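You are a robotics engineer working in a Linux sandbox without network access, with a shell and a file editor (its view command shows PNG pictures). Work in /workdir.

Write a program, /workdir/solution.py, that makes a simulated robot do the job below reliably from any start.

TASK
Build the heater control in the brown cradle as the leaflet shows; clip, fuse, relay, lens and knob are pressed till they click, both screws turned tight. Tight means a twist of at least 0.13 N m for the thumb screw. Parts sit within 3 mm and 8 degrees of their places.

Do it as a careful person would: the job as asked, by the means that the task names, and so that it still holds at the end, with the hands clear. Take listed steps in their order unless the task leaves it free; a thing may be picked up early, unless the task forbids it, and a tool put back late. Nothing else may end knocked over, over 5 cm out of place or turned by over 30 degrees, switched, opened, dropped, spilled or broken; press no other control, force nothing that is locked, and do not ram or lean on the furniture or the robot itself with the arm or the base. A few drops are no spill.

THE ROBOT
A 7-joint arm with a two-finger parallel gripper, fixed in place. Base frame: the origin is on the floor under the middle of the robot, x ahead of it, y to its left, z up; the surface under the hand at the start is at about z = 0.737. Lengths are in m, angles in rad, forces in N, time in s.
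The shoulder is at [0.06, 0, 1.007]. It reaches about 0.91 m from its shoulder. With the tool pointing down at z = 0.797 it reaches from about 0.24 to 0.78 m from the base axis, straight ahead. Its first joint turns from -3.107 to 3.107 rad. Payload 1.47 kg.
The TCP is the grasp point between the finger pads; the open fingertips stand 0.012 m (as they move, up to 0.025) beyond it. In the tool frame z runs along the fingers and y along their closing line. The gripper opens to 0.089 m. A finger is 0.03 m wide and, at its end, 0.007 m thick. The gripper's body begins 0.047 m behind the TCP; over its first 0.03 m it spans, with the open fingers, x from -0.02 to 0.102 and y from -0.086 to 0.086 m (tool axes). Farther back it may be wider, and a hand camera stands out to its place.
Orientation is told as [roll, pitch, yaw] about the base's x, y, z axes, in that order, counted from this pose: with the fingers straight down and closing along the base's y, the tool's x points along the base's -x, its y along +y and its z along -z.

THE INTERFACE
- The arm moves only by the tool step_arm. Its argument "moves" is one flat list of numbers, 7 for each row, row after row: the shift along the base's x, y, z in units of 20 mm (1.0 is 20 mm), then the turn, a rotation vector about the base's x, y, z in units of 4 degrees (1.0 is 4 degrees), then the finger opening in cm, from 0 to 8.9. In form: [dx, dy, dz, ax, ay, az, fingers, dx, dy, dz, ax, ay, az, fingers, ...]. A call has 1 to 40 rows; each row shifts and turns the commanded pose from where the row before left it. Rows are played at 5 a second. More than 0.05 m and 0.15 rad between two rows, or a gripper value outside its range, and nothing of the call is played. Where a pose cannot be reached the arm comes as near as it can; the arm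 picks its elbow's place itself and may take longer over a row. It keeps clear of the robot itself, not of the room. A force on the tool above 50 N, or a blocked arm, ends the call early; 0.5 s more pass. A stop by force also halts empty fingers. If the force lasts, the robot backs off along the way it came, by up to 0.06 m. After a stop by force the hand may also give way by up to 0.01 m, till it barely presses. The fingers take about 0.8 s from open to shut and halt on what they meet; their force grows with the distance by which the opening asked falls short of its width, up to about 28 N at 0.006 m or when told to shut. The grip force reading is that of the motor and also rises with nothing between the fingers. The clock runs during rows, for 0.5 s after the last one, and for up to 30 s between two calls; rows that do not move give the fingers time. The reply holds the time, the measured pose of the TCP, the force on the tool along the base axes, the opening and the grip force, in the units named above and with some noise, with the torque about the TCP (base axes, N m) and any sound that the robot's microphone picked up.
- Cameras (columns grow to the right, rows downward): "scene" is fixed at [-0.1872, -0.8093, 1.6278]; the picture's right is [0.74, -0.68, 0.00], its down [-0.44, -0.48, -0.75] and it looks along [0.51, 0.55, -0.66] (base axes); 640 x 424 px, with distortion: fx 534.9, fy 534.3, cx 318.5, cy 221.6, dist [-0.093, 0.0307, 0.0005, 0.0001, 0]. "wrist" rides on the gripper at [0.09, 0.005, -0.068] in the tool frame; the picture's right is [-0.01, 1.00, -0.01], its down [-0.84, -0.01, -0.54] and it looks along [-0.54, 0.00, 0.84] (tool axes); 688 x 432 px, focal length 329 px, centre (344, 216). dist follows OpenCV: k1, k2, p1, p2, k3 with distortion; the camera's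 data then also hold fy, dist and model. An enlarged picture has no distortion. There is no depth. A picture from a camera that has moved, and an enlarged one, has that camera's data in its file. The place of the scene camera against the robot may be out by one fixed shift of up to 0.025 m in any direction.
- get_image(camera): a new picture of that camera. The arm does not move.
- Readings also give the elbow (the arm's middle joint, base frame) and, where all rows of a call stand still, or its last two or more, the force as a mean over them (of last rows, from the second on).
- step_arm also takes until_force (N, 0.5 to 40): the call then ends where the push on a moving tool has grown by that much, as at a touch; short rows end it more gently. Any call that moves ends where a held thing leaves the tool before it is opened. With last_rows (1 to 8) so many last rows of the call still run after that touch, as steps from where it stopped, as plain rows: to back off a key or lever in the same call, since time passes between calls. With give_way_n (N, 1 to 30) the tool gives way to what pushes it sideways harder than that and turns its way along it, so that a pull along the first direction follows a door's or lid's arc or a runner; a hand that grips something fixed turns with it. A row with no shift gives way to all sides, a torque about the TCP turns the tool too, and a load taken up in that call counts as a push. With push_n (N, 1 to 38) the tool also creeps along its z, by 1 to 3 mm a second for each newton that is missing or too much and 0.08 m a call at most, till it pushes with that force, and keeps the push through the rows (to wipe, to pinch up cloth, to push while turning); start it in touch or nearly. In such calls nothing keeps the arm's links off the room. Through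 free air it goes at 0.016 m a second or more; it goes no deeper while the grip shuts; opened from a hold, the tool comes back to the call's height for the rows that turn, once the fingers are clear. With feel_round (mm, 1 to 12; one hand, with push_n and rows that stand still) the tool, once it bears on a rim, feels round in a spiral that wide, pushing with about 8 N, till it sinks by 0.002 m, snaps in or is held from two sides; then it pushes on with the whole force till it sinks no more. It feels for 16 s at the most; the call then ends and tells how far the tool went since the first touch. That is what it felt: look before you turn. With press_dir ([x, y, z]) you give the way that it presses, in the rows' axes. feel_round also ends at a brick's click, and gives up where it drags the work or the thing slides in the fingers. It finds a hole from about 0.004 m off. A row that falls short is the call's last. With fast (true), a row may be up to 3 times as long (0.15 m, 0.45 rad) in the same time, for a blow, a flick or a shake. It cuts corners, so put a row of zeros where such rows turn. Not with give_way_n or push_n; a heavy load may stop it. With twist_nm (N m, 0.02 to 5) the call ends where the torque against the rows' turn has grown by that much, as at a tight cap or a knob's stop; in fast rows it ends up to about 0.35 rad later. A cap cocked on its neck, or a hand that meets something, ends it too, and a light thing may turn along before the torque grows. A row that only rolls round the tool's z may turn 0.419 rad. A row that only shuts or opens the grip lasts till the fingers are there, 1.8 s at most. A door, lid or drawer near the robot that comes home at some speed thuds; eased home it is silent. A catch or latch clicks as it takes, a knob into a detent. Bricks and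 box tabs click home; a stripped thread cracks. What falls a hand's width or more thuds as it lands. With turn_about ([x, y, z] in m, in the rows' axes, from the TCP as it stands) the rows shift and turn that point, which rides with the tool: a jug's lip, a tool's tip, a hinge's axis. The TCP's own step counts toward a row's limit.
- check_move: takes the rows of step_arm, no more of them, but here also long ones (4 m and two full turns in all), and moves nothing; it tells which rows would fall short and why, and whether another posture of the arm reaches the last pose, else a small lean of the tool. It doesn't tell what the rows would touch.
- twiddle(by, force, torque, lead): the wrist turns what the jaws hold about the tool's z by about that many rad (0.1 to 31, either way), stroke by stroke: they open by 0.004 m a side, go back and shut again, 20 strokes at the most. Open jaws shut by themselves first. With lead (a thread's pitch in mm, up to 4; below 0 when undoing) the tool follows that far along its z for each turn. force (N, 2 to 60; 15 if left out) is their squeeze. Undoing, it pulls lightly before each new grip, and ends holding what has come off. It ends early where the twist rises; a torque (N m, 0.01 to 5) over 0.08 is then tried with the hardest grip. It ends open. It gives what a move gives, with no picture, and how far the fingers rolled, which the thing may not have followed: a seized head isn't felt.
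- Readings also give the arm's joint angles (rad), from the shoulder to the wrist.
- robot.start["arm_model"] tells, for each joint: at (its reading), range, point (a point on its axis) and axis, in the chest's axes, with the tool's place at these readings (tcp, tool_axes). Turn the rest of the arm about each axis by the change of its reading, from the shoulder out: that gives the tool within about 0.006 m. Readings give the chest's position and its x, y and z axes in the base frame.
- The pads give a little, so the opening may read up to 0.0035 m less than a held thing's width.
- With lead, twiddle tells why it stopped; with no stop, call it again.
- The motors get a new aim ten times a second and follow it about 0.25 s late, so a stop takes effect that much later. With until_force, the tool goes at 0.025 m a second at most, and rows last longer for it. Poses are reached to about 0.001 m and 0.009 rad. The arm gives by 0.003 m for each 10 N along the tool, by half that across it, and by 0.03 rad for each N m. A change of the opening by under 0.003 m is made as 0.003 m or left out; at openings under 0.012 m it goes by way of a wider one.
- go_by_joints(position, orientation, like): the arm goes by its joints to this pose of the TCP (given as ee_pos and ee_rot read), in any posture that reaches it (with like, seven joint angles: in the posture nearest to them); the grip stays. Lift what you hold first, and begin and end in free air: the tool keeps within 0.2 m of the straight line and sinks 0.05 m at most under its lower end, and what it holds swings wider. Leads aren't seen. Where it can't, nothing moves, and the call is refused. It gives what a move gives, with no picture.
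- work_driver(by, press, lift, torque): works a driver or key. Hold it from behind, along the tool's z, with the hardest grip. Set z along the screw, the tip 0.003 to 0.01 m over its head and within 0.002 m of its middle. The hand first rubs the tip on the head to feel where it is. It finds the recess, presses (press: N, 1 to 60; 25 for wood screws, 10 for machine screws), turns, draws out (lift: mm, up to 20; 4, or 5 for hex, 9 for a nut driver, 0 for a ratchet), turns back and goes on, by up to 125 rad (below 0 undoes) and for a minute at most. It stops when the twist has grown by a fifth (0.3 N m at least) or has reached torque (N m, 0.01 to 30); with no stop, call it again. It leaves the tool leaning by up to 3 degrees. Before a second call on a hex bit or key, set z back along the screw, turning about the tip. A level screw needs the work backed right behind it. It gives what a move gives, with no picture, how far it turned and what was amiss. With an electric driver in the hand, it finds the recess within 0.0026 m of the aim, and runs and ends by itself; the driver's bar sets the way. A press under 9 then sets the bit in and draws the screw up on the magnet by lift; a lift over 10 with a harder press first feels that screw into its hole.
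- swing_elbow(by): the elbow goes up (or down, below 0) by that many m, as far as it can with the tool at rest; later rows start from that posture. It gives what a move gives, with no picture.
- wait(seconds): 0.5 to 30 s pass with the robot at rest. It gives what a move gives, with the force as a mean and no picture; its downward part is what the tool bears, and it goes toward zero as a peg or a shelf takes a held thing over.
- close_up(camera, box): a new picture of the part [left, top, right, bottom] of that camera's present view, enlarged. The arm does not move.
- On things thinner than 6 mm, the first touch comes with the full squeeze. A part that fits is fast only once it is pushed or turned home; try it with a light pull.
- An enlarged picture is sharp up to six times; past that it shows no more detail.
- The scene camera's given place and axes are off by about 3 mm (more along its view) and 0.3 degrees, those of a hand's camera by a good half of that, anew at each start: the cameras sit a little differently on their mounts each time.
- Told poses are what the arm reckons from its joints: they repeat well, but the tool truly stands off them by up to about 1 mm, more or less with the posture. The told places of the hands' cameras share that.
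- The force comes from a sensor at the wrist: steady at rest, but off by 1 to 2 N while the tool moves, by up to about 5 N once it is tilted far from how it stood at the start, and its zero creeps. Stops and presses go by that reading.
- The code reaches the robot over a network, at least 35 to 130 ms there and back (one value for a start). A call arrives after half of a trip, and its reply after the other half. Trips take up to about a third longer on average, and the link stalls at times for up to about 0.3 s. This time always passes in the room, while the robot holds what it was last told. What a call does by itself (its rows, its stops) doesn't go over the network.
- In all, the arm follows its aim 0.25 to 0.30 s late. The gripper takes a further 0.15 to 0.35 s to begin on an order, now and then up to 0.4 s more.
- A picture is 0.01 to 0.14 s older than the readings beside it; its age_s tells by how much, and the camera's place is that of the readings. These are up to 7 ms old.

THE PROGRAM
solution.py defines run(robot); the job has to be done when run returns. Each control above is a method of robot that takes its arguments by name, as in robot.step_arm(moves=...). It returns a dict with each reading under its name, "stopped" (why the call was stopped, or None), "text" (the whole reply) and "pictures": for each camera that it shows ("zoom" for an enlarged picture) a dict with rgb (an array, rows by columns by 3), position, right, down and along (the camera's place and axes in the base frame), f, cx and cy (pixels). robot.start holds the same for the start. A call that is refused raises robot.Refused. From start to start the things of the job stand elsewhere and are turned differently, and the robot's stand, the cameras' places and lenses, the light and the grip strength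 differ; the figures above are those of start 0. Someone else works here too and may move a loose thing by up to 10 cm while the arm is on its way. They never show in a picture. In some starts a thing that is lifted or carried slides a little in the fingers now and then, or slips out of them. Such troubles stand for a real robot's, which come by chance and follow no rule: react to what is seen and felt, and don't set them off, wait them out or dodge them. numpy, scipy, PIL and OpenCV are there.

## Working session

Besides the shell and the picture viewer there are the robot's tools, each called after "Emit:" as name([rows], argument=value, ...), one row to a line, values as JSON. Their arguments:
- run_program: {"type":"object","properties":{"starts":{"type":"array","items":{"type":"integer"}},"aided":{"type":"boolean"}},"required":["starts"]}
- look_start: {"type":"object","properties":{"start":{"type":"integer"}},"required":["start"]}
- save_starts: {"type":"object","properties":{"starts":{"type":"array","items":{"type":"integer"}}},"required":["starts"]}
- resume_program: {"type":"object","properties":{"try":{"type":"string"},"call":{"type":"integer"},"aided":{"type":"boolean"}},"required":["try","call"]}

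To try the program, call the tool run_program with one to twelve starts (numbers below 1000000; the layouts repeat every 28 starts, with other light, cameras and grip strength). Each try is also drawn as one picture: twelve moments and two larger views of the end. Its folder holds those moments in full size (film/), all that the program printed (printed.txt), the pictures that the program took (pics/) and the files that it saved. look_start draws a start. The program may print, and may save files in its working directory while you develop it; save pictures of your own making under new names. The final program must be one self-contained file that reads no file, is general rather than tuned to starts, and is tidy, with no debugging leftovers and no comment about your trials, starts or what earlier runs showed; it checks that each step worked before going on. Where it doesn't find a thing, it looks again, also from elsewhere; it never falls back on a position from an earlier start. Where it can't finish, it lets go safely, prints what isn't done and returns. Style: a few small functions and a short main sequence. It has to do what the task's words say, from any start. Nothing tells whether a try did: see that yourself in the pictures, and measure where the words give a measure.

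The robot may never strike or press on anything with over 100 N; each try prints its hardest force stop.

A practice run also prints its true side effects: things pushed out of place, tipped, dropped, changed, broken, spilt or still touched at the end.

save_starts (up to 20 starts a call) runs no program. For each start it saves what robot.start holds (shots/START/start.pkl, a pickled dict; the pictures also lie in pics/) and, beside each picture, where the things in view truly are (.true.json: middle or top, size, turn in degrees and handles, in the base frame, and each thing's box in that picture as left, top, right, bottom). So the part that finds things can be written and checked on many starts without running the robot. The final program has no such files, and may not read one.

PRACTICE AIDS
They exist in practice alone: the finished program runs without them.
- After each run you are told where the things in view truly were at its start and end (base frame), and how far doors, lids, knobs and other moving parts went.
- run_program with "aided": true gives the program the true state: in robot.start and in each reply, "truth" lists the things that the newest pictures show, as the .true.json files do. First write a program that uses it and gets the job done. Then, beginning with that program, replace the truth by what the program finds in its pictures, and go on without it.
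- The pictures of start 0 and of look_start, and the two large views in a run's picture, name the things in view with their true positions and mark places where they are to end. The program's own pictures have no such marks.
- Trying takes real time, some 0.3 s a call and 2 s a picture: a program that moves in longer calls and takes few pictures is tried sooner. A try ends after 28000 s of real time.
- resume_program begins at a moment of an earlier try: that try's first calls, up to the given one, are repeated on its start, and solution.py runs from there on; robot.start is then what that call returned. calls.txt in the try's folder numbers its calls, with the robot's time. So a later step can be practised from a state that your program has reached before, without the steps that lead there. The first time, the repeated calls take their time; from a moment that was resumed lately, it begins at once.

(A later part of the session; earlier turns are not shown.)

```bash
cd /workdir; for s in 0 10; do dev/lg 027_start$s 0 'SAVE|identify|settle|take|shut|hold|host|grip|marks|seat|HEARD|aside|down 0|touch'; dev/lg 027_start$s 0 'SAVE|settle' | tail -22; echo; done
```

```text
22 cal [.7 -1.43 -4.38 -.02 -.13 -.04 1.41 -.6 1.2 -4.28 .21 -.19 .03] [.8 .78 .77 .76 .88 .82 .75 .64 .68]
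75 FOUND 20 of 20 ['screw', 'terminal', 'fuse', 'screw', 'clip', 'relay']
126 down 1 False [.14 .63 .01] [-1.2 -.5 2.6]
257 press True [-.11 .02 .53] [-7.8 1.3 23.6] [-1.52 -.05 -10.01]
276 down 1 True [-.18 .54 6.28] [-.2 -.3 .4]
278 down 2 True [1. 1.13 6.98] [.1 -.6 .3]
280 down 3 True [-.97 .46 6.08] [-.3 -.5 .6]
282 down 4 True [.3 -.56 6.88] [.1 -.7 .1]
284 down 5 True [.81 2.28 7.18] [.1 -.6 .5]
286 down 6 True [-1.13 -.08 1.78] [-.2 -.3 .7]
293 press False [.34 -.2 .9] [-1.3 -.3 4.2] [.36 -.19 -.07]
344 down 1 True [-.06 -.26 1.15] [. -.8 1.5]
356 press True [.88 -.4 .78] [-7. 2.1 26.] [-1.12 -.08 -12.01]
395 down 1 True [-.36 .36 3.88] [.3 -.8 1.4]
397 down 2 True [.87 .73 3.89] [.1 . 1.2]
399 down 3 True [-.42 1.32 6.59] [.4 -1.8 1.4]
401 down 4 True [.09 -.45 7.69] [.4 -.4 .7]
403 down 5 True [.22 1.76 3.99] [.1 -.3 1.1]
405 down 6 True [-.33 -.02 6.48] [1.1 -1.3 1.4]
407 down 7 True [1.01 -.06 3.88] [1.1 -.4 1.3]
409 down 8 True [-.65 1.7 6.59] [.1 -.9 1.1]
411 down 9 True [-1.21 -1.77 7.69] [.6 -.7 .8]
413 down 10 True [1.44 .93 4.08] [.5 -.2 1.]
415 down 11 True [-1.04 1.17 7.18] [.6 -1.6 1.6]
415 TROUBLE the fuse does not go in
415 Traceback (most recent call last):
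373 hold fuse 373 .89 [-.55 .7 .01] [-. .12 .07] 32.3
375 down 0 True [-.26 .49 1.12] [-.6 -1. .4]
379 identify 379 583 fuse [-. . 1.] 0 [.57 .92 .97 .69]
379 grip fuse merit .54 w 10.1 mid [-.1 . 24.2] | f/l [-180. -5.] lift .0 gap 8 tw 11 | f/l [-184. -5.] lift 2.1 gap 3 tw -5
381 take fuse 381 [.92 .84] foot .0 [-. . 1.]
384 shut 9.9 10.12 [-.05 .28 -.49] [-.12 -.19 .1] [.2 -.4 .5]
387 hold fuse 387 .7 [1.05 -.1 .] [-.01 -.01 .06] 9.9
388 host chassis 388 .87 [-.39 -.42 .24] [.08 .11 -.14]
393 down 0 True [.14 .32 4.08] [.6 -.4 1.3]
395 down 1 True [-.36 .36 3.88] [.3 -.8 1.4]
397 down 2 True [.87 .73 3.89] [.1 . 1.2]
399 down 3 True [-.42 1.32 6.59] [.4 -1.8 1.4]
401 down 4 True [.09 -.45 7.69] [.4 -.4 .7]
403 down 5 True [.22 1.76 3.99] [.1 -.3 1.1]
405 down 6 True [-.33 -.02 6.48] [1.1 -1.3 1.4]
407 down 7 True [1.01 -.06 3.88] [1.1 -.4 1.3]
409 down 8 True [-.65 1.7 6.59] [.1 -.9 1.1]
411 down 9 True [-1.21 -1.77 7.69] [.6 -.7 .8]
413 down 10 True [1.44 .93 4.08] [.5 -.2 1.]
415 down 11 True [-1.04 1.17 7.18] [.6 -1.6 1.6]
415 TROUBLE the fuse does not go in
415 Traceback (most recent call last):

22 cal [.04 .77 -5.8 -.12 -.1 -.07 .65 1.27 -. .1 .2 -.3 .13] [.82 .77 .79 .83 .91 .87 .78 .69 .73]
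74 FOUND 20 of 20 ['fuse', 'relay', 'screw', 'clip', 'screw']
178 TROUBLE the arm stopped on its way (stopped in row 17: the held thing left the tool; the commanded pose is now the measured one)
178 Traceback (most recent call last):
134 shut 7.9 8.06 [.18 -.1 .01] [.17 .13 .16] [-.1 .1 .1]
137 hold terminal 137 .82 [-.34 .28 .] [.01 -.01 .01] 7.9
138 host chassis 138 .88 [.71 -.59 .37] [.05 .1 -.07]
138 host block 138 .79 [1.1 -.76 .37] [.05 .1 .04]
143 down 0 False [.46 .45 .56] [-1.9 -.1 5.4]
146 seat terminal 146 .86 [.28 .43 .23] [.14 .73 .01]
148 identify 148 120 terminal [. -. 1.] -0 [.88 .83 .97 .97] terminal [. -. 1.] -0 [.87 .82 .97 .96]
148 grip terminal merit .39 w 8.1 mid [9. -. 22.8] | f/l [-239. .] lift .0 gap 8 tw 58 | f/l [-177. .] lift 4.8 gap 8 tw 3
150 take terminal 150 [.8 .6] foot -.0 [. -. 1.]
153 shut 7.9 8.06 [.14 .12 .31] [.04 .12 -.05] [-.1 .2 .1]
156 hold terminal 156 .71 [-1.39 -.22 -.01] [.02 .05 -.] 7.9
157 host chassis 157 .87 [.6 -.67 .23] [.06 .08 -.07]
157 host block 157 .85 [.98 -.82 .23] [.06 .08 -.12]
162 down 0 False [-.35 .01 -.59] [-.7 . 3.]
165 seat terminal 165 .87 [.14 .55 -.04] [.02 .81 .22]
167 identify 167 366 cut-out [. -. 1.] -0 [.9 .91 .96 1.] cut-out [-. . 1.] -0 [.9 .9 .96 1.]
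171 marks cut-out 169 [1. . .]: 29.3 [-1. -. -.]: 1.0 [. 1. .]: 13.4 [-. -1. -.]: 2.0 [. . 1.]: 5.8 [-. -. -1.]: .0
171 grip cut-out merit .46 w 30.2 mid [. -. 21.3] | f/l [-248. .] lift .0 gap 8 tw 106 | f/l [-87. -.] lift .9 gap 3 tw -94
173 take cut-out 173 [.76 .66] foot .01 [-. -. 1.]
176 shut 29.9 30.22 [-.38 -.35 -.68] [-.05 .21 -.15] [. .2 .4]
178 TROUBLE the arm stopped on its way (stopped in row 17: the held thing left the tool; the commanded pose is now the measured one)
178 Traceback (most recent call last):
```

```bash
cd /workdir/dev; ls; wc -l src/*.py; cat src/a_geometry.py src/b_kit.py
```

```text
_sol.py
build.sh
ed.py
exp1.py
explore_lib.py
hook.py
lg
lib.py
m1.py
m2.py
m3.py
m4.py
m5.py
m6.py
measure.py
mont.py
src
sv.py
t1.py
test_plan.py
tx
x.py
  225 src/a_geometry.py
  119 src/b_kit.py
  158 src/c_vision.py
  182 src/d_arm.py
  184 src/e_bench.py
  131 src/f_setup.py
  270 src/g_search.py
  167 src/h_grip.py
  192 src/i_handle.py
   73 src/j_main.py
 1701 total
"""Builds the heater control in its cradle, step by step as the leaflet shows.

Lengths are in mm and angles in degrees; a pose is a 4 x 4 matrix. Every thing is located by
fitting the edges of its model to pictures from the wrist camera.
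"""
import copy
import functools
import itertools
from dataclasses import dataclass

import cv2
import numpy as np
from scipy.spatial import KDTree
from scipy.spatial.transform import Rotation

X, Y, Z = np.eye(3)


# ---------------------------------------------------------------- geometry

def shift(x=0.0, y=0.0, z=0.0):
    pose = np.eye(4)
    pose[:3, 3] = x, y, z
    return pose


def turn(vector):
    """The pose of a rotation vector in degrees."""
    pose = np.eye(4)
    pose[:3, :3] = cv2.Rodrigues(np.radians(np.asarray(vector, float)))[0]
    return pose


def scaled(factor):
    return np.diag([factor, factor, factor, 1.0])


def tipped(start, goal):
    """The least turn that takes one direction to another."""
    axis = np.cross(start, goal)
    return turn(np.degrees(np.arctan2(length(axis), start @ goal)) * (unit(axis) if length(axis) > 1e-9 else X))


def rotation_vector(pose):
    return Rotation.from_matrix(pose[:3, :3]).as_rotvec(degrees=True)


def inverse(pose):
    return np.linalg.inv(pose)


def angle(a, b):
    """How far two poses are turned against each other."""
    return np.degrees(np.arccos(np.clip((np.sum(a[:3, :3] * b[:3, :3]) - 1) / 2, -1, 1)))


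def apply(pose, points):
    return np.asarray(points) @ pose[:3, :3].T + pose[:3, 3]


def unit(vectors):
    return vectors / (np.linalg.norm(vectors, axis=-1, keepdims=True) + 1e-12)


def length(vectors):
    return np.linalg.norm(vectors, axis=-1)


def dot(a, b):
    return (a * b).sum(-1)


def heading(vector):
    return np.degrees(np.arctan2(vector[1], vector[0]))


def wrap(degrees):
    return (degrees + 180) % 360 - 180


def nudged(pose, step, pivot):
    """The pose shifted by step[:3] and turned by step[3:6], both in the frame `pivot`."""
    return pivot @ shift(*step[:3]) @ turn(step[3:6]) @ inverse(pivot) @ pose


def spaced(low, high, pitch):
    count = max(1, int((high - low) / pitch + 0.51))
    return low + (np.arange(count) + 0.5) * (high - low) / count


def grid(*axes):
    return np.stack(np.meshgrid(*axes, indexing="ij"), -1)


# ---------------------------------------------------------------- shapes

@dataclass
class Solid:
    """A convex body less its holes. A row of `edges` holds a point, the tangent, the normals
    of the two faces that meet there, and the radius by which the edge is rounded."""
    planes: np.ndarray
    corners: np.ndarray
    edges: np.ndarray
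    colour: str = None
    holes: tuple = ()

    def moved(self, pose):
        planes = self.planes @ inverse(pose)
        turned = [self.edges[:, i:i + 3] @ pose[:3, :3].T for i in (3, 6, 9)]
        edges = np.column_stack([apply(pose, self.edges[:, :3]), *map(unit, turned),
                                 self.edges[:, 12] * length(pose[:3, 0])])
        return Solid(planes / length(planes[:, :3])[:, None], apply(pose, self.corners), edges,
                     self.colour, tuple(hole.moved(pose) for hole in self.holes))

    def contains(self, points):
        inside = (points @ self.planes[:, :3].T + self.planes[:, 3]).max(1) < 0
        for hole in self.holes:
            inside &= ~hole.contains(points)
        return inside

    def span(self, eye, rays):
        """Where the rays from `eye` enter and leave the body, in lengths of each ray."""
        slope = self.planes[:, :3] @ rays.T + 1e-12
        cut = -(self.planes[:, :3] @ eye + self.planes[:, 3])[:, None] / slope
        enter = np.where(slope < 0, cut, 0).max(0)
        leave = np.where(slope > 0, cut, np.inf).min(0)
        for hole in self.holes:
            start, end = hole.span(eye, rays)
            enter = np.where((start <= enter) & (enter < end), end, enter)
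        return enter, leave


def box(width, depth, z, colour=None, at=(0, 0), rounding=0.0, holes=()):
    middle = np.array([*at, (z[0] + z[1]) / 2])
    half = np.array([width, depth, z[1] - z[0]]) / 2
    normals = np.vstack([np.eye(3), -np.eye(3)])
    edges = []
    for along, a, b in ((X, Y, Z), (Y, Z, X), (Z, X, Y)):
        reach = half @ along - rounding
        for u, v in itertools.product((a, -a), (b, -b)):
            edges += [[*(middle + (u + v) * (half - rounding) + t * along), *along, *u, *v, rounding]
                      for t in spaced(-reach, reach, 0.8 + reach / 50)]
    corners = middle + half * np.array(list(itertools.product((-1, 1), repeat=3)))
    planes = np.column_stack([normals, -normals @ middle - np.tile(half, 2)])
    return Solid(planes, corners, np.array(edges), colour, tuple(holes))


def rod(diameter, z, colour=None, at=(0, 0), tip=None, holes=()):
    """An upright cylinder, or a cone whose upper end has the diameter `tip`."""
    radii = diameter / 2, (tip or diameter) / 2
    angles = spaced(0, 2 * np.pi, np.pi / (8 if diameter < 10 else 16))
    out = np.column_stack([np.cos(angles), np.sin(angles), 0 * angles])
    normals = unit(out * (z[1] - z[0]) + Z * (radii[0] - radii[1]))
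    rims = [[*at, height] + radius * out for height, radius in zip(z, radii)]
    edges = [[*point, *np.cross(Z, outward), *normal, *cap, 0]
             for rim, cap in zip(rims, (-Z, Z)) for point, outward, normal in zip(rim, out, normals)]
    if tip is None and colour:
        edges += [[*at, height, *way, *np.zeros(6), radii[0]]
                  for height in spaced(*z, 1.0) for way in (Z, -Z)]
    sides = np.column_stack([normals, -dot(normals, rims[0])])
    planes = np.vstack([sides, [*-Z, z[0]], [*Z, -z[1]]])
    return Solid(planes, np.vstack(rims), np.array(edges), colour, tuple(holes))


class Shape:
    """A union of solids."""

    def __init__(self, solids, scale=1.0):
        self.solids = [solid.moved(scaled(scale)) for solid in solids]
        self.corners = np.vstack([solid.corners for solid in self.solids])
        self.low, self.high = self.corners.min(0), self.corners.max(0)
        self.middle = (self.low + self.high) / 2
        self.radius = length(self.corners - self.middle).max()
        edges = np.vstack([body.edges for solid in self.solids for body in (solid, *solid.holes)])
        self.edges = edges[self.creased(edges)]

    def contains(self, points):
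        return np.any([solid.contains(points) for solid in self.solids], axis=0)

    def lying(self, pose):
        """The pose's orientation, with the shape's middle over the origin and its lowest point at zero."""
        return shift(*-apply(pose, self.middle)[:2], -apply(pose, self.corners)[:, 2].min()) @ pose

    def hull(self, margin):
        """Points on its edges, and the same points spread outward by a margin in x and y."""
        points = self.edges[:, :3] + (self.edges[:, 6:9] + self.edges[:, 9:12]) * self.edges[:, 12:]
        growth = 2 * margin / (self.high - self.low) * (1, 1, 0)
        return np.vstack([points + share * growth * (points - self.middle) for share in (0.3, 1)])

    def room(self, margin):
        """Points on the faces of the box round it, with a margin in x and y."""
        low, high = self.low - margin * (X + Y), self.high + margin * (X + Y)
        points = grid(*(np.linspace(a, b, int((b - a) / 2) + 2) for a, b in zip(low, high)))
        return points[((points == low) | (points == high)).any(-1)]

    def creased(self, edges):
        """Which edges of the single solids are edges of the union too."""
        a, b = edges[:, 6:9], edges[:, 9:12]
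        corner = edges[:, :3] + (a + b) * edges[:, 12:]
        quadrants = sum(self.contains(corner + 0.1 * (i * a + j * b))
                        for i, j in itertools.product((-1, 1), repeat=2))
        return (quadrants % 2 == 1) | (length(a) == 0) | (np.abs(dot(a, b)) > 0.01)

    def depths(self, eye, rays):
        """For each solid and ray, how many ray lengths from `eye` they meet."""
        spans = [solid.span(eye, rays) for solid in self.solids]
        return np.array([np.where(enter < leave, enter, np.inf) for enter, leave in spans])

    def hides(self, eye, points, slack=0.5):
        rays = points - eye
        return (1 - self.depths(eye, rays).min(0)) * length(rays) > slack

    def contour(self, eye):
        """Points, tangents and weights of the edges that show from `eye`."""
        point, tangent, a, b = (self.edges[:, i:i + 3] for i in (0, 3, 6, 9))
        radius, sight = self.edges[:, 12:], unit(eye - point)
        flank = length(a) == 0
        outline = flank | ((dot(a, sight) > 0) != (dot(b, sight) > 0))
        aside = unit(np.cross(tangent, sight))
        aside *= np.where(dot(aside, a + b) < 0, -1, 1)[:, None]
        point = point + radius * np.where(outline[:, None], aside, unit(a + b))
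        shown = ~self.hides(eye, point + aside * radius * np.where(flank, 0.03, 0.45 * outline)[:, None],
                            0.5 + radius[:, 0] * ~outline)
        weight = np.where(outline | (radius[:, 0] == 0), 1.0, 0.3)
        return point[shown], tangent[shown], weight[shown]


# ---------------------------------------------------------------- the kit, at its nominal size

def pocket(width, depth, top, at):
    return box(width + 4, depth + 4, (4, top), "grey", at, holes=[box(width, depth, (4, top + 0.01), at=at)])


def socket(outer, inner, top, at):
    return rod(outer, (4, top), "grey", at, holes=[rod(inner, (4, top + 0.01), at=at)])


def capped(diameter, z, colour, tip, at=(0, 0)):
    """A cylinder from z[0] to z[1] that tapers from there to z[2]."""
    return [rod(diameter, z[:2], colour, at), rod(diameter, z[1:], colour, at, tip)]


POSTS = (-72, 18), (72, -18)
RACK_PLACES = {"lamp": [(-69, 24, 8)], "plunger": [(-23, 24, 8)], "screw": [(23, 24, 8), (69, 24, 8)],
               "terminal": [(x, -24, 11.4) for x in (-69, -23, 23)], "lens": [(69, -24, 14.5)]}

CRADLE = [box(231.7, 84, (0, 12), "brown", holes=[box(191, 59.1, (6, 12.01))]),
          rod(14, (12, 12.12), "white", (-106.8, -9)),
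          *[rod(7, (12, 13), "steel", (x, y), 4) for x in (-107, 107) for y in (-32, 32)]]
RACK = [box(184, 88, (0, 17), "slate",
            holes=[*[rod(d, (8, 17.01), at=(x, y)) for d, x, y in
                     ((9, -69, 24), (9.7, -23, 24), (5, 23, 24), (5, 69, 24), (9.8, 69, -24))],
                   *[box(9.2, 9.2, (11.4, 17.01), at=(x, -24)) for x in (-69, -23, 23)]]),
        *[rod(7, (17, 18), "steel", (x, 0), 4) for x in (-84, 84)]]
LEAFLET = [box(400, 1, (0, 280)).moved(turn(-28 * X)), box(400, 170, (0, 2), at=(0, 85))]
CHASSIS = [box(190, 58, (0, 13), "grey", holes=[box(190.02, 11.2, (8, 13.01)), box(184, 52, (4, 13.01))]),
           pocket(19, 43, 9, (-53, 0)), pocket(11, 33, 9, (-28, 0)), pocket(10, 31, 9, (-6, 0)),
           pocket(19, 25, 9, (17, -9)), pocket(19, 9, 9, (17, 16)),
           pocket(11, 17, 8, (-86, 0)), pocket(11, 17, 8, (86, 0)),
           socket(13.2, 8.8, 16, (-72, -16)), socket(13.2, 8.8, 10, (71, 15)),
           *[socket(9.2, 4.3, 36.6, at) for at in POSTS], *capped(4.9, (4, 9, 10), "grey", 3, (46, 0)),
           *[box(5, 5, (4, 19), "grey", (x, y), 0.8) for x in (-89.45, 89.45) for y in (-23.45, 23.45)]]
COVER = [box(190, 58, (0, 27), "cream",
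             holes=[*[rod(d, (23.99, 27.01), at=at) for d, at in
                      ((5.5, POSTS[0]), (5.5, POSTS[1]), (10.4, (-72, -16)), (8, (46, 0)), (8.9, (71, 15)))],
                    box(190.02, 11, (-0.01, 5.6)), box(184, 52, (-0.01, 24))])]


@dataclass
class Kind:
    solids: list
    hold: tuple             # width, depth, bottom and top of the piece that the jaws take
    jaws: tuple             # the axes along which the jaws may close to fit it; none if it is round
    ups: tuple              # which of its directions can point up when it lies loose
    alike: int = 1          # how many turns about its z count as the same
    marks: tuple = ()       # faces of a plain box that show print or works
    clicks: bool = False


KINDS = {
    "rack": Kind(RACK, (), (), (Z,)),
    "chassis": Kind(CHASSIS, (110, 58, 0, 13), (Y,), (Z,)),
    "block": Kind([box(18, 42, (0, 13), "ivory", rounding=0.3,
                       holes=[box(9, 9, (6, 13.01), at=(0, y)) for y in (-14, 0, 14)])],
                  (18, 42, 0, 13), (X, Y), (Z, X, Y, -Z), 2),
    "terminal": Kind([box(8, 8, (0, 17), "brass", rounding=0.3), *capped(7.2, (17, 20, 21), "steel", 5.9)],
                     (8, 8, 0, 17), (X, Y), (Z, X, -Z), 4),
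    "cut-out": Kind([box(8.9, 30, (0, 18), "iron")], (9, 30, 0, 18), (X, Y), (Z, X, Y), marks=(-X, -Y)),
    "clip": Kind([box(13.3, 11.8, (0, 14.7), "copper", holes=[box(9.9, 11.82, (-0.01, 13))])],
                 (13.3, 11.8, 0, 14.7), (X,), (Y, Z, X, -Z), 2, clicks=True),
    "capacitor": Kind([box(18, 8, (0, 19), "yellow", rounding=1)], (18, 8, 0, 19), (X, Y), (Z, Y, X), 2),
    "relay": Kind([box(18, 24, (0, 24), "blue", rounding=1)], (18, 24, 0, 24), (X, Y), (X, Z), 2, (Z,), True),
    "fuse": Kind([box(10, 32, (0, 21), "red", rounding=1)], (10, 32, 0, 21), (X, Y), (X, Z, Y), 2, (Z,), True),
    "grommet": Kind([box(10, 16, (0, 18), "black", rounding=1.2),
                     rod(9, (5, 16), "black").moved(shift(z=9) @ turn(90 * Y))],
                    (10, 16, 0, 18), (Y,), (Z, Y, X)),
    "plunger": Kind(capped(8.3, (0, 38.7, 42), "green", 5.2), (8.3, 8.3, 16, 38.5), (), (Z, X), 18),
    "spindle": Kind([rod(26, (0, 7.5), "white"), rod(18, (7.5, 10), "white"),
                     *capped(6, (10, 50.8, 52.4), "white", 4)], (6, 6, 18, 50), (), (Z, unit(X - 0.23 * Z)), 18),
    "lamp": Kind([rod(8, (0, 9.7), "black"), *capped(7.3, (9.7, 20.6, 23.9), "amber", 5)],
                 (7.3, 7.3, 10, 21), (), (Z, X), 18),
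    "cover": Kind(COVER, (130, 58, 0, 27), (Y,), (Z,)),
    "screw": Kind([rod(3.8, (0, 10.3), "steel"), rod(10, (10.3, 15.3), "steel"), rod(17.9, (15.3, 25.4), "steel")],
                  (18, 18, 15.5, 25.4), (), (X, -Z), 18),
    "knob": Kind([rod(27.9, (0, 13.2), "black"), *capped(26.4, (13.2, 16.4, 18), "black", 23),
                  box(1.6, 9.4, (18, 18.12), "white", (0, 6.4))], (28, 28, 0, 13), (), (Z, X, -Z), clicks=True),
    "lens": Kind([rod(8, (0, 2.5), "orange"), *capped(13, (2.5, 10.6, 13.2), "orange", 10)],
                 (13, 13, 2.6, 10.6), (), (Z, X, -Z), 18, clicks=True),
}

# The least and the most of red over green, green over blue, and lightness over the ground's, as logarithms.
COLOURS = {
    "black": ((-0.3, -0.2, -3), (0.2, 0.3, -0.05)), "slate": ((-0.2, -0.25, -0.9), (0.12, 0.12, 0.2)),
    "iron": ((-0.3, -0.2, -0.8), (0.2, 0.3, 0.6)), "grey": ((-0.2, -0.22, -0.6), (0.14, 0.14, 0.9)),
    "cream": ((-0.12, -0.02, -0.1), (0.18, 0.4, 3)), "blue": ((-1.2, -1.2, -3), (0.02, -0.13, 3)),
    "red": ((0.45, -0.3, -3), (2, 0.35, 3)), "orange": ((0.2, 0.35, -0.7), (1, 2, 3)),
    "amber": ((0.08, 0.2, -0.7), (0.7, 1.1, 3)), "copper": ((-0.15, 0.1, -3), (0.8, 0.8, 0.8)),
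    "brass": ((-0.35, 0.18, -3), (0.65, 1, 0.9)), "yellow": ((-0.14, 0.35, -0.4), (0.35, 2, 3)),
    "green": ((-2, 0, -3), (-0.25, 1, 3)),
    **dict.fromkeys(("steel", "white", "ivory"), ((-0.16, -0.2, -0.2), (0.18, 0.28, 3))),
}


@dataclass
class Seat:
    name: str
    place: tuple            # in the chassis's frame
    hosts: tuple = ("chassis",)
    yaw: float = 0.0


STEPS = [
    Seat("chassis", (0, 0, 0), ("cradle",)),
    Seat("block", (-53, 0, 4)),
    *[Seat("terminal", (-53, y, 10), ("chassis", "block")) for y in (14, 0, -14)],
    Seat("cut-out", (-6, 0, 4)),
    Seat("clip", (-6, 0, 9), ("chassis", "cut-out")),
    Seat("capacitor", (17, 16, 4)), Seat("relay", (17, -9, 4)), Seat("fuse", (-28, 0, 4)),
    Seat("grommet", (-86, 0, 4), yaw=180), Seat("grommet", (86, 0, 4)),
    Seat("plunger", (-72, -16, 4)), Seat("spindle", (46, 0, 4)), Seat("lamp", (71, 15, 4)),
    Seat("cover", (0, 0, 13)),
    *[Seat("screw", (*post, 29.7), ("cover",)) for post in POSTS],
    Seat("lens", (71, 15, 37.5), ("cover",)), Seat("knob", (46, 0, 41.5), ("cover", "spindle")),
]
```

```bash
cd /workdir/dev; cat src/c_vision.py src/d_arm.py
```

```text
# ---------------------------------------------------------------- fitting shapes to pictures

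class View:
    """A picture, the pose of its camera, and the (shape, pose) pairs that may hide things in it."""

    def __init__(self, picture, pose, screens=()):
        self.rgb = picture["rgb"]
        self.focal, self.centre = picture["f"], np.array([picture["cx"], picture["cy"]]) - 0.5
        self.size = np.array(self.rgb.shape[1::-1])
        self.pose, self.screens = pose, list(screens)
        self.tone = np.log(self.rgb.astype(np.float32) + 25)
        self.blurs = {}

    @property
    def eye(self):
        return self.pose[:3, 3]

    def blurred(self, sigma):
        sigma = round(2 * sigma) / 2
        if sigma not in self.blurs:
            self.blurs[sigma] = cv2.GaussianBlur(self.tone, (0, 0), sigma)
        return self.blurs[sigma]

    def pixels(self, local):
        return self.focal * local[..., :2] / np.maximum(local[..., 2:], 1) + self.centre

    def project(self, points):
        return self.pixels(apply(inverse(self.pose), points))

    def rays(self, pixels):
        flat = (np.asarray(pixels, float) - self.centre) / self.focal
        return flat @ self.pose[:3, :2].T + self.pose[:3, 2]

    def on_level(self, pixels, height):
        rays = self.rays(pixels)
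        return self.eye + rays * (height - self.eye[2]) / np.minimum(rays[..., 2:], -1e-3)

    def frames(self, pixels, margin=3):
        return np.all((pixels > margin) & (pixels < self.size - 1 - margin), axis=-1)

    def sees(self, points):
        seen = self.frames(self.project(points))
        for shape, pose in self.screens:
            back = inverse(pose)
            seen &= ~shape.hides(apply(back, self.eye), apply(back, points), 1.5)
        return seen

    def contour(self, shape, pose):
        """The visible edge points of a shape, with their pixels, normals there and weights."""
        points, tangents, weights = shape.contour(apply(inverse(pose), self.eye))
        placed = apply(pose, points)
        pixels = self.project(placed)
        along = (self.project(apply(pose, points + 0.1 * tangents)) - pixels) * 10
        foreshortening = length(along) * length(placed - self.eye) / self.focal
        seen = self.sees(placed) & (foreshortening > 0.2)
        normals = unit(along) @ [[0, 1], [-1, 0]]
        return points[seen], pixels[seen], normals[seen], (weights * np.minimum(foreshortening, 1))[seen]

    def silhouette(self, shape, pose):
        return filled([self.project(apply(pose, solid.corners)) for solid in shape.solids], self.size)

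    def zoom(self, point):
        """Pixels per mm at a point."""
        return self.focal / max(apply(inverse(self.pose), point)[2], 1)


def sample(image, pixels):
    grid = np.asarray(pixels, np.float32)
    return cv2.remap(image, grid, None, cv2.INTER_LINEAR, borderMode=cv2.BORDER_REPLICATE)


def filled(outlines, size):
    """A mask of the convex hulls of several sets of pixels."""
    mask = np.zeros(size[::-1], np.uint8)
    for pixels in outlines:
        cv2.fillConvexPoly(mask, cv2.convexHull(np.int32(np.clip(pixels, -8000, 8000) * 4)), 1, shift=2)
    return mask


def disc(radius):
    return cv2.getStructuringElement(cv2.MORPH_ELLIPSE, (2 * round(radius) + 1,) * 2)


def nearest_edges(view, pixels, normals, reach):
    """How many pixels along each normal the picture has an edge, and how distinct it is (0 to 1)."""
    step = max(0.7, reach / 10)
    image = view.blurred(max(1.0, step))
    offsets = np.arange(-12, 13) * step
    lines = pixels[:, None] + offsets[:, None] * normals[:, None]
    aside = 2 * step * (normals @ [[0, 1], [-1, 0]])[:, None]
    left, middle, right = (sample(image, lines + k * aside) for k in (-1, 0, 1))
    across = length(np.gradient(left + middle + right, axis=1)) / 3 * max(1.0, step) / step
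    strength = np.maximum(across - length(right - left) / 4, 0)
    peak = (across[:, 1:-1] >= across[:, :-2]) & (across[:, 1:-1] > across[:, 2:])
    distinct = peak * (strength ** 2 / (strength ** 2 + 0.02 ** 2))[:, 1:-1]
    merit = distinct * strength[:, 1:-1] ** 0.3 * np.exp(-(offsets[1:-1] / reach) ** 2)
    rows, best = np.arange(len(pixels)), merit.argmax(1)
    before, at, after = (across[rows, best + k] for k in range(3))
    fraction = np.clip((before - after) / (2 * (before - 2 * at + after) - 1e-9), -0.5, 0.5)
    return offsets[best + 1] + fraction * step, distinct[rows, best]


def fit(views, shapes, arrange, spread, reaches):
    """The parameters for which arrange(parameters), a pose for each view, lays the shapes on the
    pictures' edges. `spread` is how far each parameter is expected to be from zero."""
    values, stiffness = np.zeros(len(spread)), 1 / np.square(spread)
    for reach in reaches:
        poses = arrange(values)
        varied = [arrange(values + 1e-3 * step) for step in np.eye(len(values))]
        rows = [edge_equations(view, shape, poses[i], [other[i] for other in varied], reach)
                for i, (view, shape) in enumerate(zip(views, shapes))]
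        weights, gaps, slopes = np.split(np.vstack(rows), [1, 2], axis=1)
        change = np.zeros(len(values))
        for attempt in range(6):
            softness = reach / (3 if attempt else 1)
            trust = 15 * weights / (1 + ((gaps - slopes @ change[:, None]) / softness) ** 2) ** 1.5
            change = np.linalg.solve(slopes.T @ (trust * slopes) + np.diag(stiffness),
                                     slopes.T @ (trust * gaps)[:, 0] - stiffness * values)
        values += change
    return values


def edge_equations(view, shape, pose, varied, reach):
    """For each contour point: its weight, its gap to the picture's edge, and how parameters move it."""
    points, pixels, normals, weights = view.contour(shape, pose)
    if not len(points):
        return np.zeros((0, 2 + len(varied)))
    zoom = view.zoom(apply(pose, points.mean(0)))
    gaps, distinct = nearest_edges(view, pixels, normals, max(2.0, reach * zoom))
    slopes = [dot(view.project(apply(other, points)) - pixels, normals) / zoom / 1e-3 for other in varied]
    return np.column_stack([weights * distinct, gaps / zoom, *slopes])


def refine(views, shape, pose, spread=(3, 3, 1, 0.2, 0.2, 8), reaches=(2, 1.5, 1, 0.6, 0.4), axes=np.eye(4)):
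    """The pose that suits the pictures best; `spread` is in mm and degrees along `axes`."""
    pivot = shift(*(apply(pose, shape.middle) - axes[:3, 3])) @ axes
    step = fit(views, [shape] * len(views), lambda s: [nudged(pose, s, pivot)] * len(views), spread, reaches)
    return nudged(pose, step, pivot)


def support(views, shape, pose):
    """The length of contour that lies on edges in the pictures, and the length that is in view."""
    found = total = 0.0
    for view in views:
        points, pixels, normals, weights = view.contour(shape, pose)
        if len(points):
            tolerance = 0.8 + 0.25 * view.zoom(apply(pose, points.mean(0)))
            gaps, distinct = nearest_edges(view, pixels, normals, 1.5 * tolerance)
            found += (weights * distinct) @ np.exp(-(gaps / tolerance) ** 4)
            total += weights.sum()
    return found, total


def agreement(views, shape, pose):
    found, total = support(views, shape, pose)
    return found / (total + 3)


# ---------------------------------------------------------------- the hand and the arm

class Trouble(Exception):
    """Something did not go as planned; the step can be tried again."""


DOWN = np.diag([-1.0, 1, -1, 1])


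def hand_turn(facing, lean=0.0):
    """The tool's orientation with its camera facing that way; a positive lean lifts the camera."""
    return turn(facing * Z) @ turn(lean * Y) @ DOWN


def facing_and_lean(pose):
    return heading(pose[:3, 1]) - 90, np.degrees(np.arctan2(pose[2, 0], -pose[2, 2]))


def fingertip(opening):
    """How far the fingertips stand beyond the TCP; the fingers swing on links of 55 mm."""
    return np.sqrt(55 ** 2 - (opening / 2 - 9) ** 2) - 29.85


@functools.lru_cache(maxsize=32)
def finger_shape(opening):
    solids = []
    for side in (-1, 1):
        for inner, thickness, half, tip in ((0, 2, 14.7, fingertip(opening) - 1), (2, 5, 15.75, fingertip(opening))):
            y = side * (opening / 2 + inner + thickness / 2)
            corner = rod(7.2, (-thickness / 2, thickness / 2), "black")
            solids += [box(2 * half, thickness, (tip - 41, tip - 3.6), "black", (0, y)),
                       box(2 * half - 7.2, thickness, (tip - 41, tip), "black", (0, y)),
                       *[corner.moved(shift(x * (half - 3.6), y, tip - 3.6) @ turn(90 * X)) for x in (-1, 1)]]
        solids.append(box(14.7, 7, (tip - 41, tip - 11), "black", (0, side * (opening / 2 + 10.5))))
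    return Shape(solids)


@functools.lru_cache(maxsize=32)
def finger_screen(opening):
    """A generous outline of the fingers, for what they hide from the camera."""
    tip = fingertip(opening)
    return Shape([box(width, outer - inner, (tip - back, tip - front), at=(0, side * (opening + inner + outer) / 2))
                  for side in (-1, 1)
                  for width, inner, outer, front, back in ((29.6, -0.1, 2, 0.6, 42), (32.4, 1.7, 7.6, -0.4, 42),
                                                           (18, 7, 15, 10, 42), (32, 2, 18, 39, 60),
                                                           (32, 2, 36, 48, 80))])


def camera_pose(picture):
    pose = shift(*(1000 * np.asarray(picture["position"])))
    axes = np.column_stack([picture["right"], picture["down"], picture["along"]])
    pose[:3, :3] = Rotation.from_matrix(axes).as_matrix()
    return pose


def blend(start, goal, share):
    return shift(*(share * (goal - start)[:3, 3])) @ start @ turn(share * rotation_vector(inverse(start) @ goal))


def between(start, goal, pace=30.0):
    """Rows along the straight way from one pose to another, at most `pace` mm apart."""
    count = int(max(length((goal - start)[:3, 3]) / pace, angle(start, goal) / 8)) + 1
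    return [blend(start, goal, row / count) for row in range(1, count + 1)]


class Arm:
    def __init__(self, robot):
        self.robot, self.clicked = robot, False
        self.note(robot.start)
        self.aim, self.opening = self.pose, self.width
        self.shoulder = 1000 * np.add(robot.start["chest position"], robot.start["arm_model"]["point"][1])
        picture = self.call("get_image", camera="wrist")["pictures"]["wrist"]
        self.lens = View(picture, inverse(self.pose) @ camera_pose(picture))
        self.correction = np.eye(4)

    def note(self, reply):
        self.pose = shift(*(1000 * np.asarray(reply["ee_pos"])))
        self.pose[:3, :3] = Rotation.from_euler("xyz", reply["ee_rot"]).as_matrix() @ DOWN[:3, :3]
        self.force, self.elbow = np.array(reply["ft_force"]), 1000 * np.array(reply["elbow"])
        self.joints = np.array(reply["joint angles"])  #DEV
        self.width = float(np.clip(1000 * reply["grip_width"], 0, 89))

    def call(self, name, **arguments):
        reply = getattr(self.robot, name)(**arguments)
        if "ee_pos" in reply:
            self.note(reply)
        self.clicked |= "click" in reply["text"] or "snap" in reply["text"]
        return reply

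    def rows(self, poses):
        return [float(value) for a, b in zip([self.aim, *poses], poses)
                for value in (*((b - a)[:3, 3] / 20), *(rotation_vector(b @ inverse(a)) / 4), self.opening / 10)]

    def follow(self, poses, **options):
        """Plays the poses as rows; returns why the arm stopped short, or None."""
        for first in range(0, len(poses), 40):
            batch = poses[first:first + 40]
            reply = self.call("step_arm", moves=self.rows(batch), **options)
            stopped = reply["stopped"] or ("out of reach" if "out of reach" in reply["text"] else None)
            if stopped:
                self.aim = self.aim_after_stop(batch) if "row's line" in stopped else self.pose
                return stopped
            self.aim = self.aim_at_rest(batch[-1])
        return None

    def aim_at_rest(self, asked):
        """The robot's own aim is not told; while nothing pushes the tool, it lies near the tool."""
        miss = length((asked - self.pose)[:3, 3])
        return blend(asked, self.pose, np.clip(miss - 0.5, 0.4, 1)) if length(self.force) < 6 else asked

    def aim_after_stop(self, batch):
        line = [pose for a, b in zip([self.aim, *batch], batch) for pose in between(a, b, 0.25)]
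        return min(line, key=lambda pose: length((pose - self.pose)[:3, 3]))

    def move(self, goal, pace=30.0, **options):
        return self.follow(between(self.aim, goal, pace), **options)

    def rise(self, height, pace=10.0, **options):
        return self.move(shift(z=height) @ self.aim, pace, **options)

    def set_fingers(self, opening):
        self.opening = float(np.clip(opening, 0, 89))
        self.follow([self.aim] * 2)

    def raise_elbow(self):
        if abs((self.elbow - self.shoulder) @ unit(np.cross(Z, self.posture(self.pose)[0]))) > 70:
            self.call("swing_elbow", by=0.3)

    def posture(self, pose):
        """With the elbow up: the wrist's place from the shoulder, and the last two joints' angles."""
        axis = pose[:3, 2]
        behind = pose[:3, 3] - 247 * axis - self.shoulder
        forearm = unit(behind)
        for _ in range(4):
            aside = unit(forearm - (forearm @ axis) * axis)
            wrist = behind - 76 * aside
            stretch, ahead = length(wrist), unit(wrist)
            drop = np.arccos(min(1, (351 ** 2 + stretch ** 2 - 298 ** 2) / (2 * 351 * stretch))) + 0.222
            forearm = np.cos(drop) * ahead - np.sin(drop) * unit(Z - ahead[2] * ahead)
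        over = unit(np.cross(forearm, axis)) @ unit(np.cross(Z, wrist)) < -0.3
        bend = np.degrees(np.arccos(forearm @ axis)) * (-1 if over else 1)
        return wrist, bend, heading(aside @ pose[:3, :2] * (1, -1))

    def wrist_turn(self, pose):
        return self.posture(pose)[2]

    def reaches(self, pose, slack=0.0):
        wrist, bend, twist = self.posture(pose)
        return (length(wrist) < 632 + slack and length(wrist[:2]) > 130 - slack
                and 24 - slack < bend < 140 + slack and abs(twist) < 158 + slack)

    def sweep(self, start, goal):
        """Rows from one pose to another that turn the hand the way its last joint allows."""
        (facing, lean), (last_facing, last_lean) = facing_and_lean(start), facing_and_lean(goal)
        (wrist, _, twist), (last_wrist, _, last_twist) = self.posture(start), self.posture(goal)
        spin = wrap(heading(last_wrist) - heading(wrist)) - last_twist + twist
        spin += wrap(last_facing - facing - spin)
        way = goal[:3, 3] - start[:3, 3]
        count = int(max(length(way) / 35, np.hypot(spin, last_lean - lean) / 7.5)) + 1
        poses = [shift(*(start[:3, 3] + t * way)) @ hand_turn(facing + t * spin, lean + t * (last_lean - lean))
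                 for t in np.arange(1, count) / count]
        return [pose for a, b in zip([start, *poses], [*poses, goal]) for pose in between(a, b, 36)]

    def view(self, point=None, radius=None):
        """A picture from the wrist; enlarged to `radius` mm round a point if one is given."""
        if point is None:
            picture = self.call("get_image", camera="wrist")["pictures"]["wrist"]
        else:
            local, size = apply(inverse(self.pose), point), self.lens.size
            half = size / 2 * np.clip(2 * radius * self.lens.zoom(local) / size[1], 1 / 6, 0.99)
            middle = np.clip(self.lens.project(local), half + 0.01, size - half - 0.01)
            frame = [float(value) for value in (*(middle - half), *(middle + half))]
            picture = self.call("close_up", camera="wrist", box=frame)["pictures"]["zoom"]
        return View(picture, camera_pose(picture) @ self.correction,
                    [(finger_screen(round(2 * self.width) / 2), self.pose)])

    def viewpoint(self, point, facing, lean, slant, distance):
        """The pose from which the camera sees a point along a ray `slant` degrees off the vertical."""
        eye = point + distance * apply(turn(facing * Z) @ turn(-slant * Y), Z)
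        return shift(*eye) @ hand_turn(facing, lean) @ shift(*-self.lens.eye)
```

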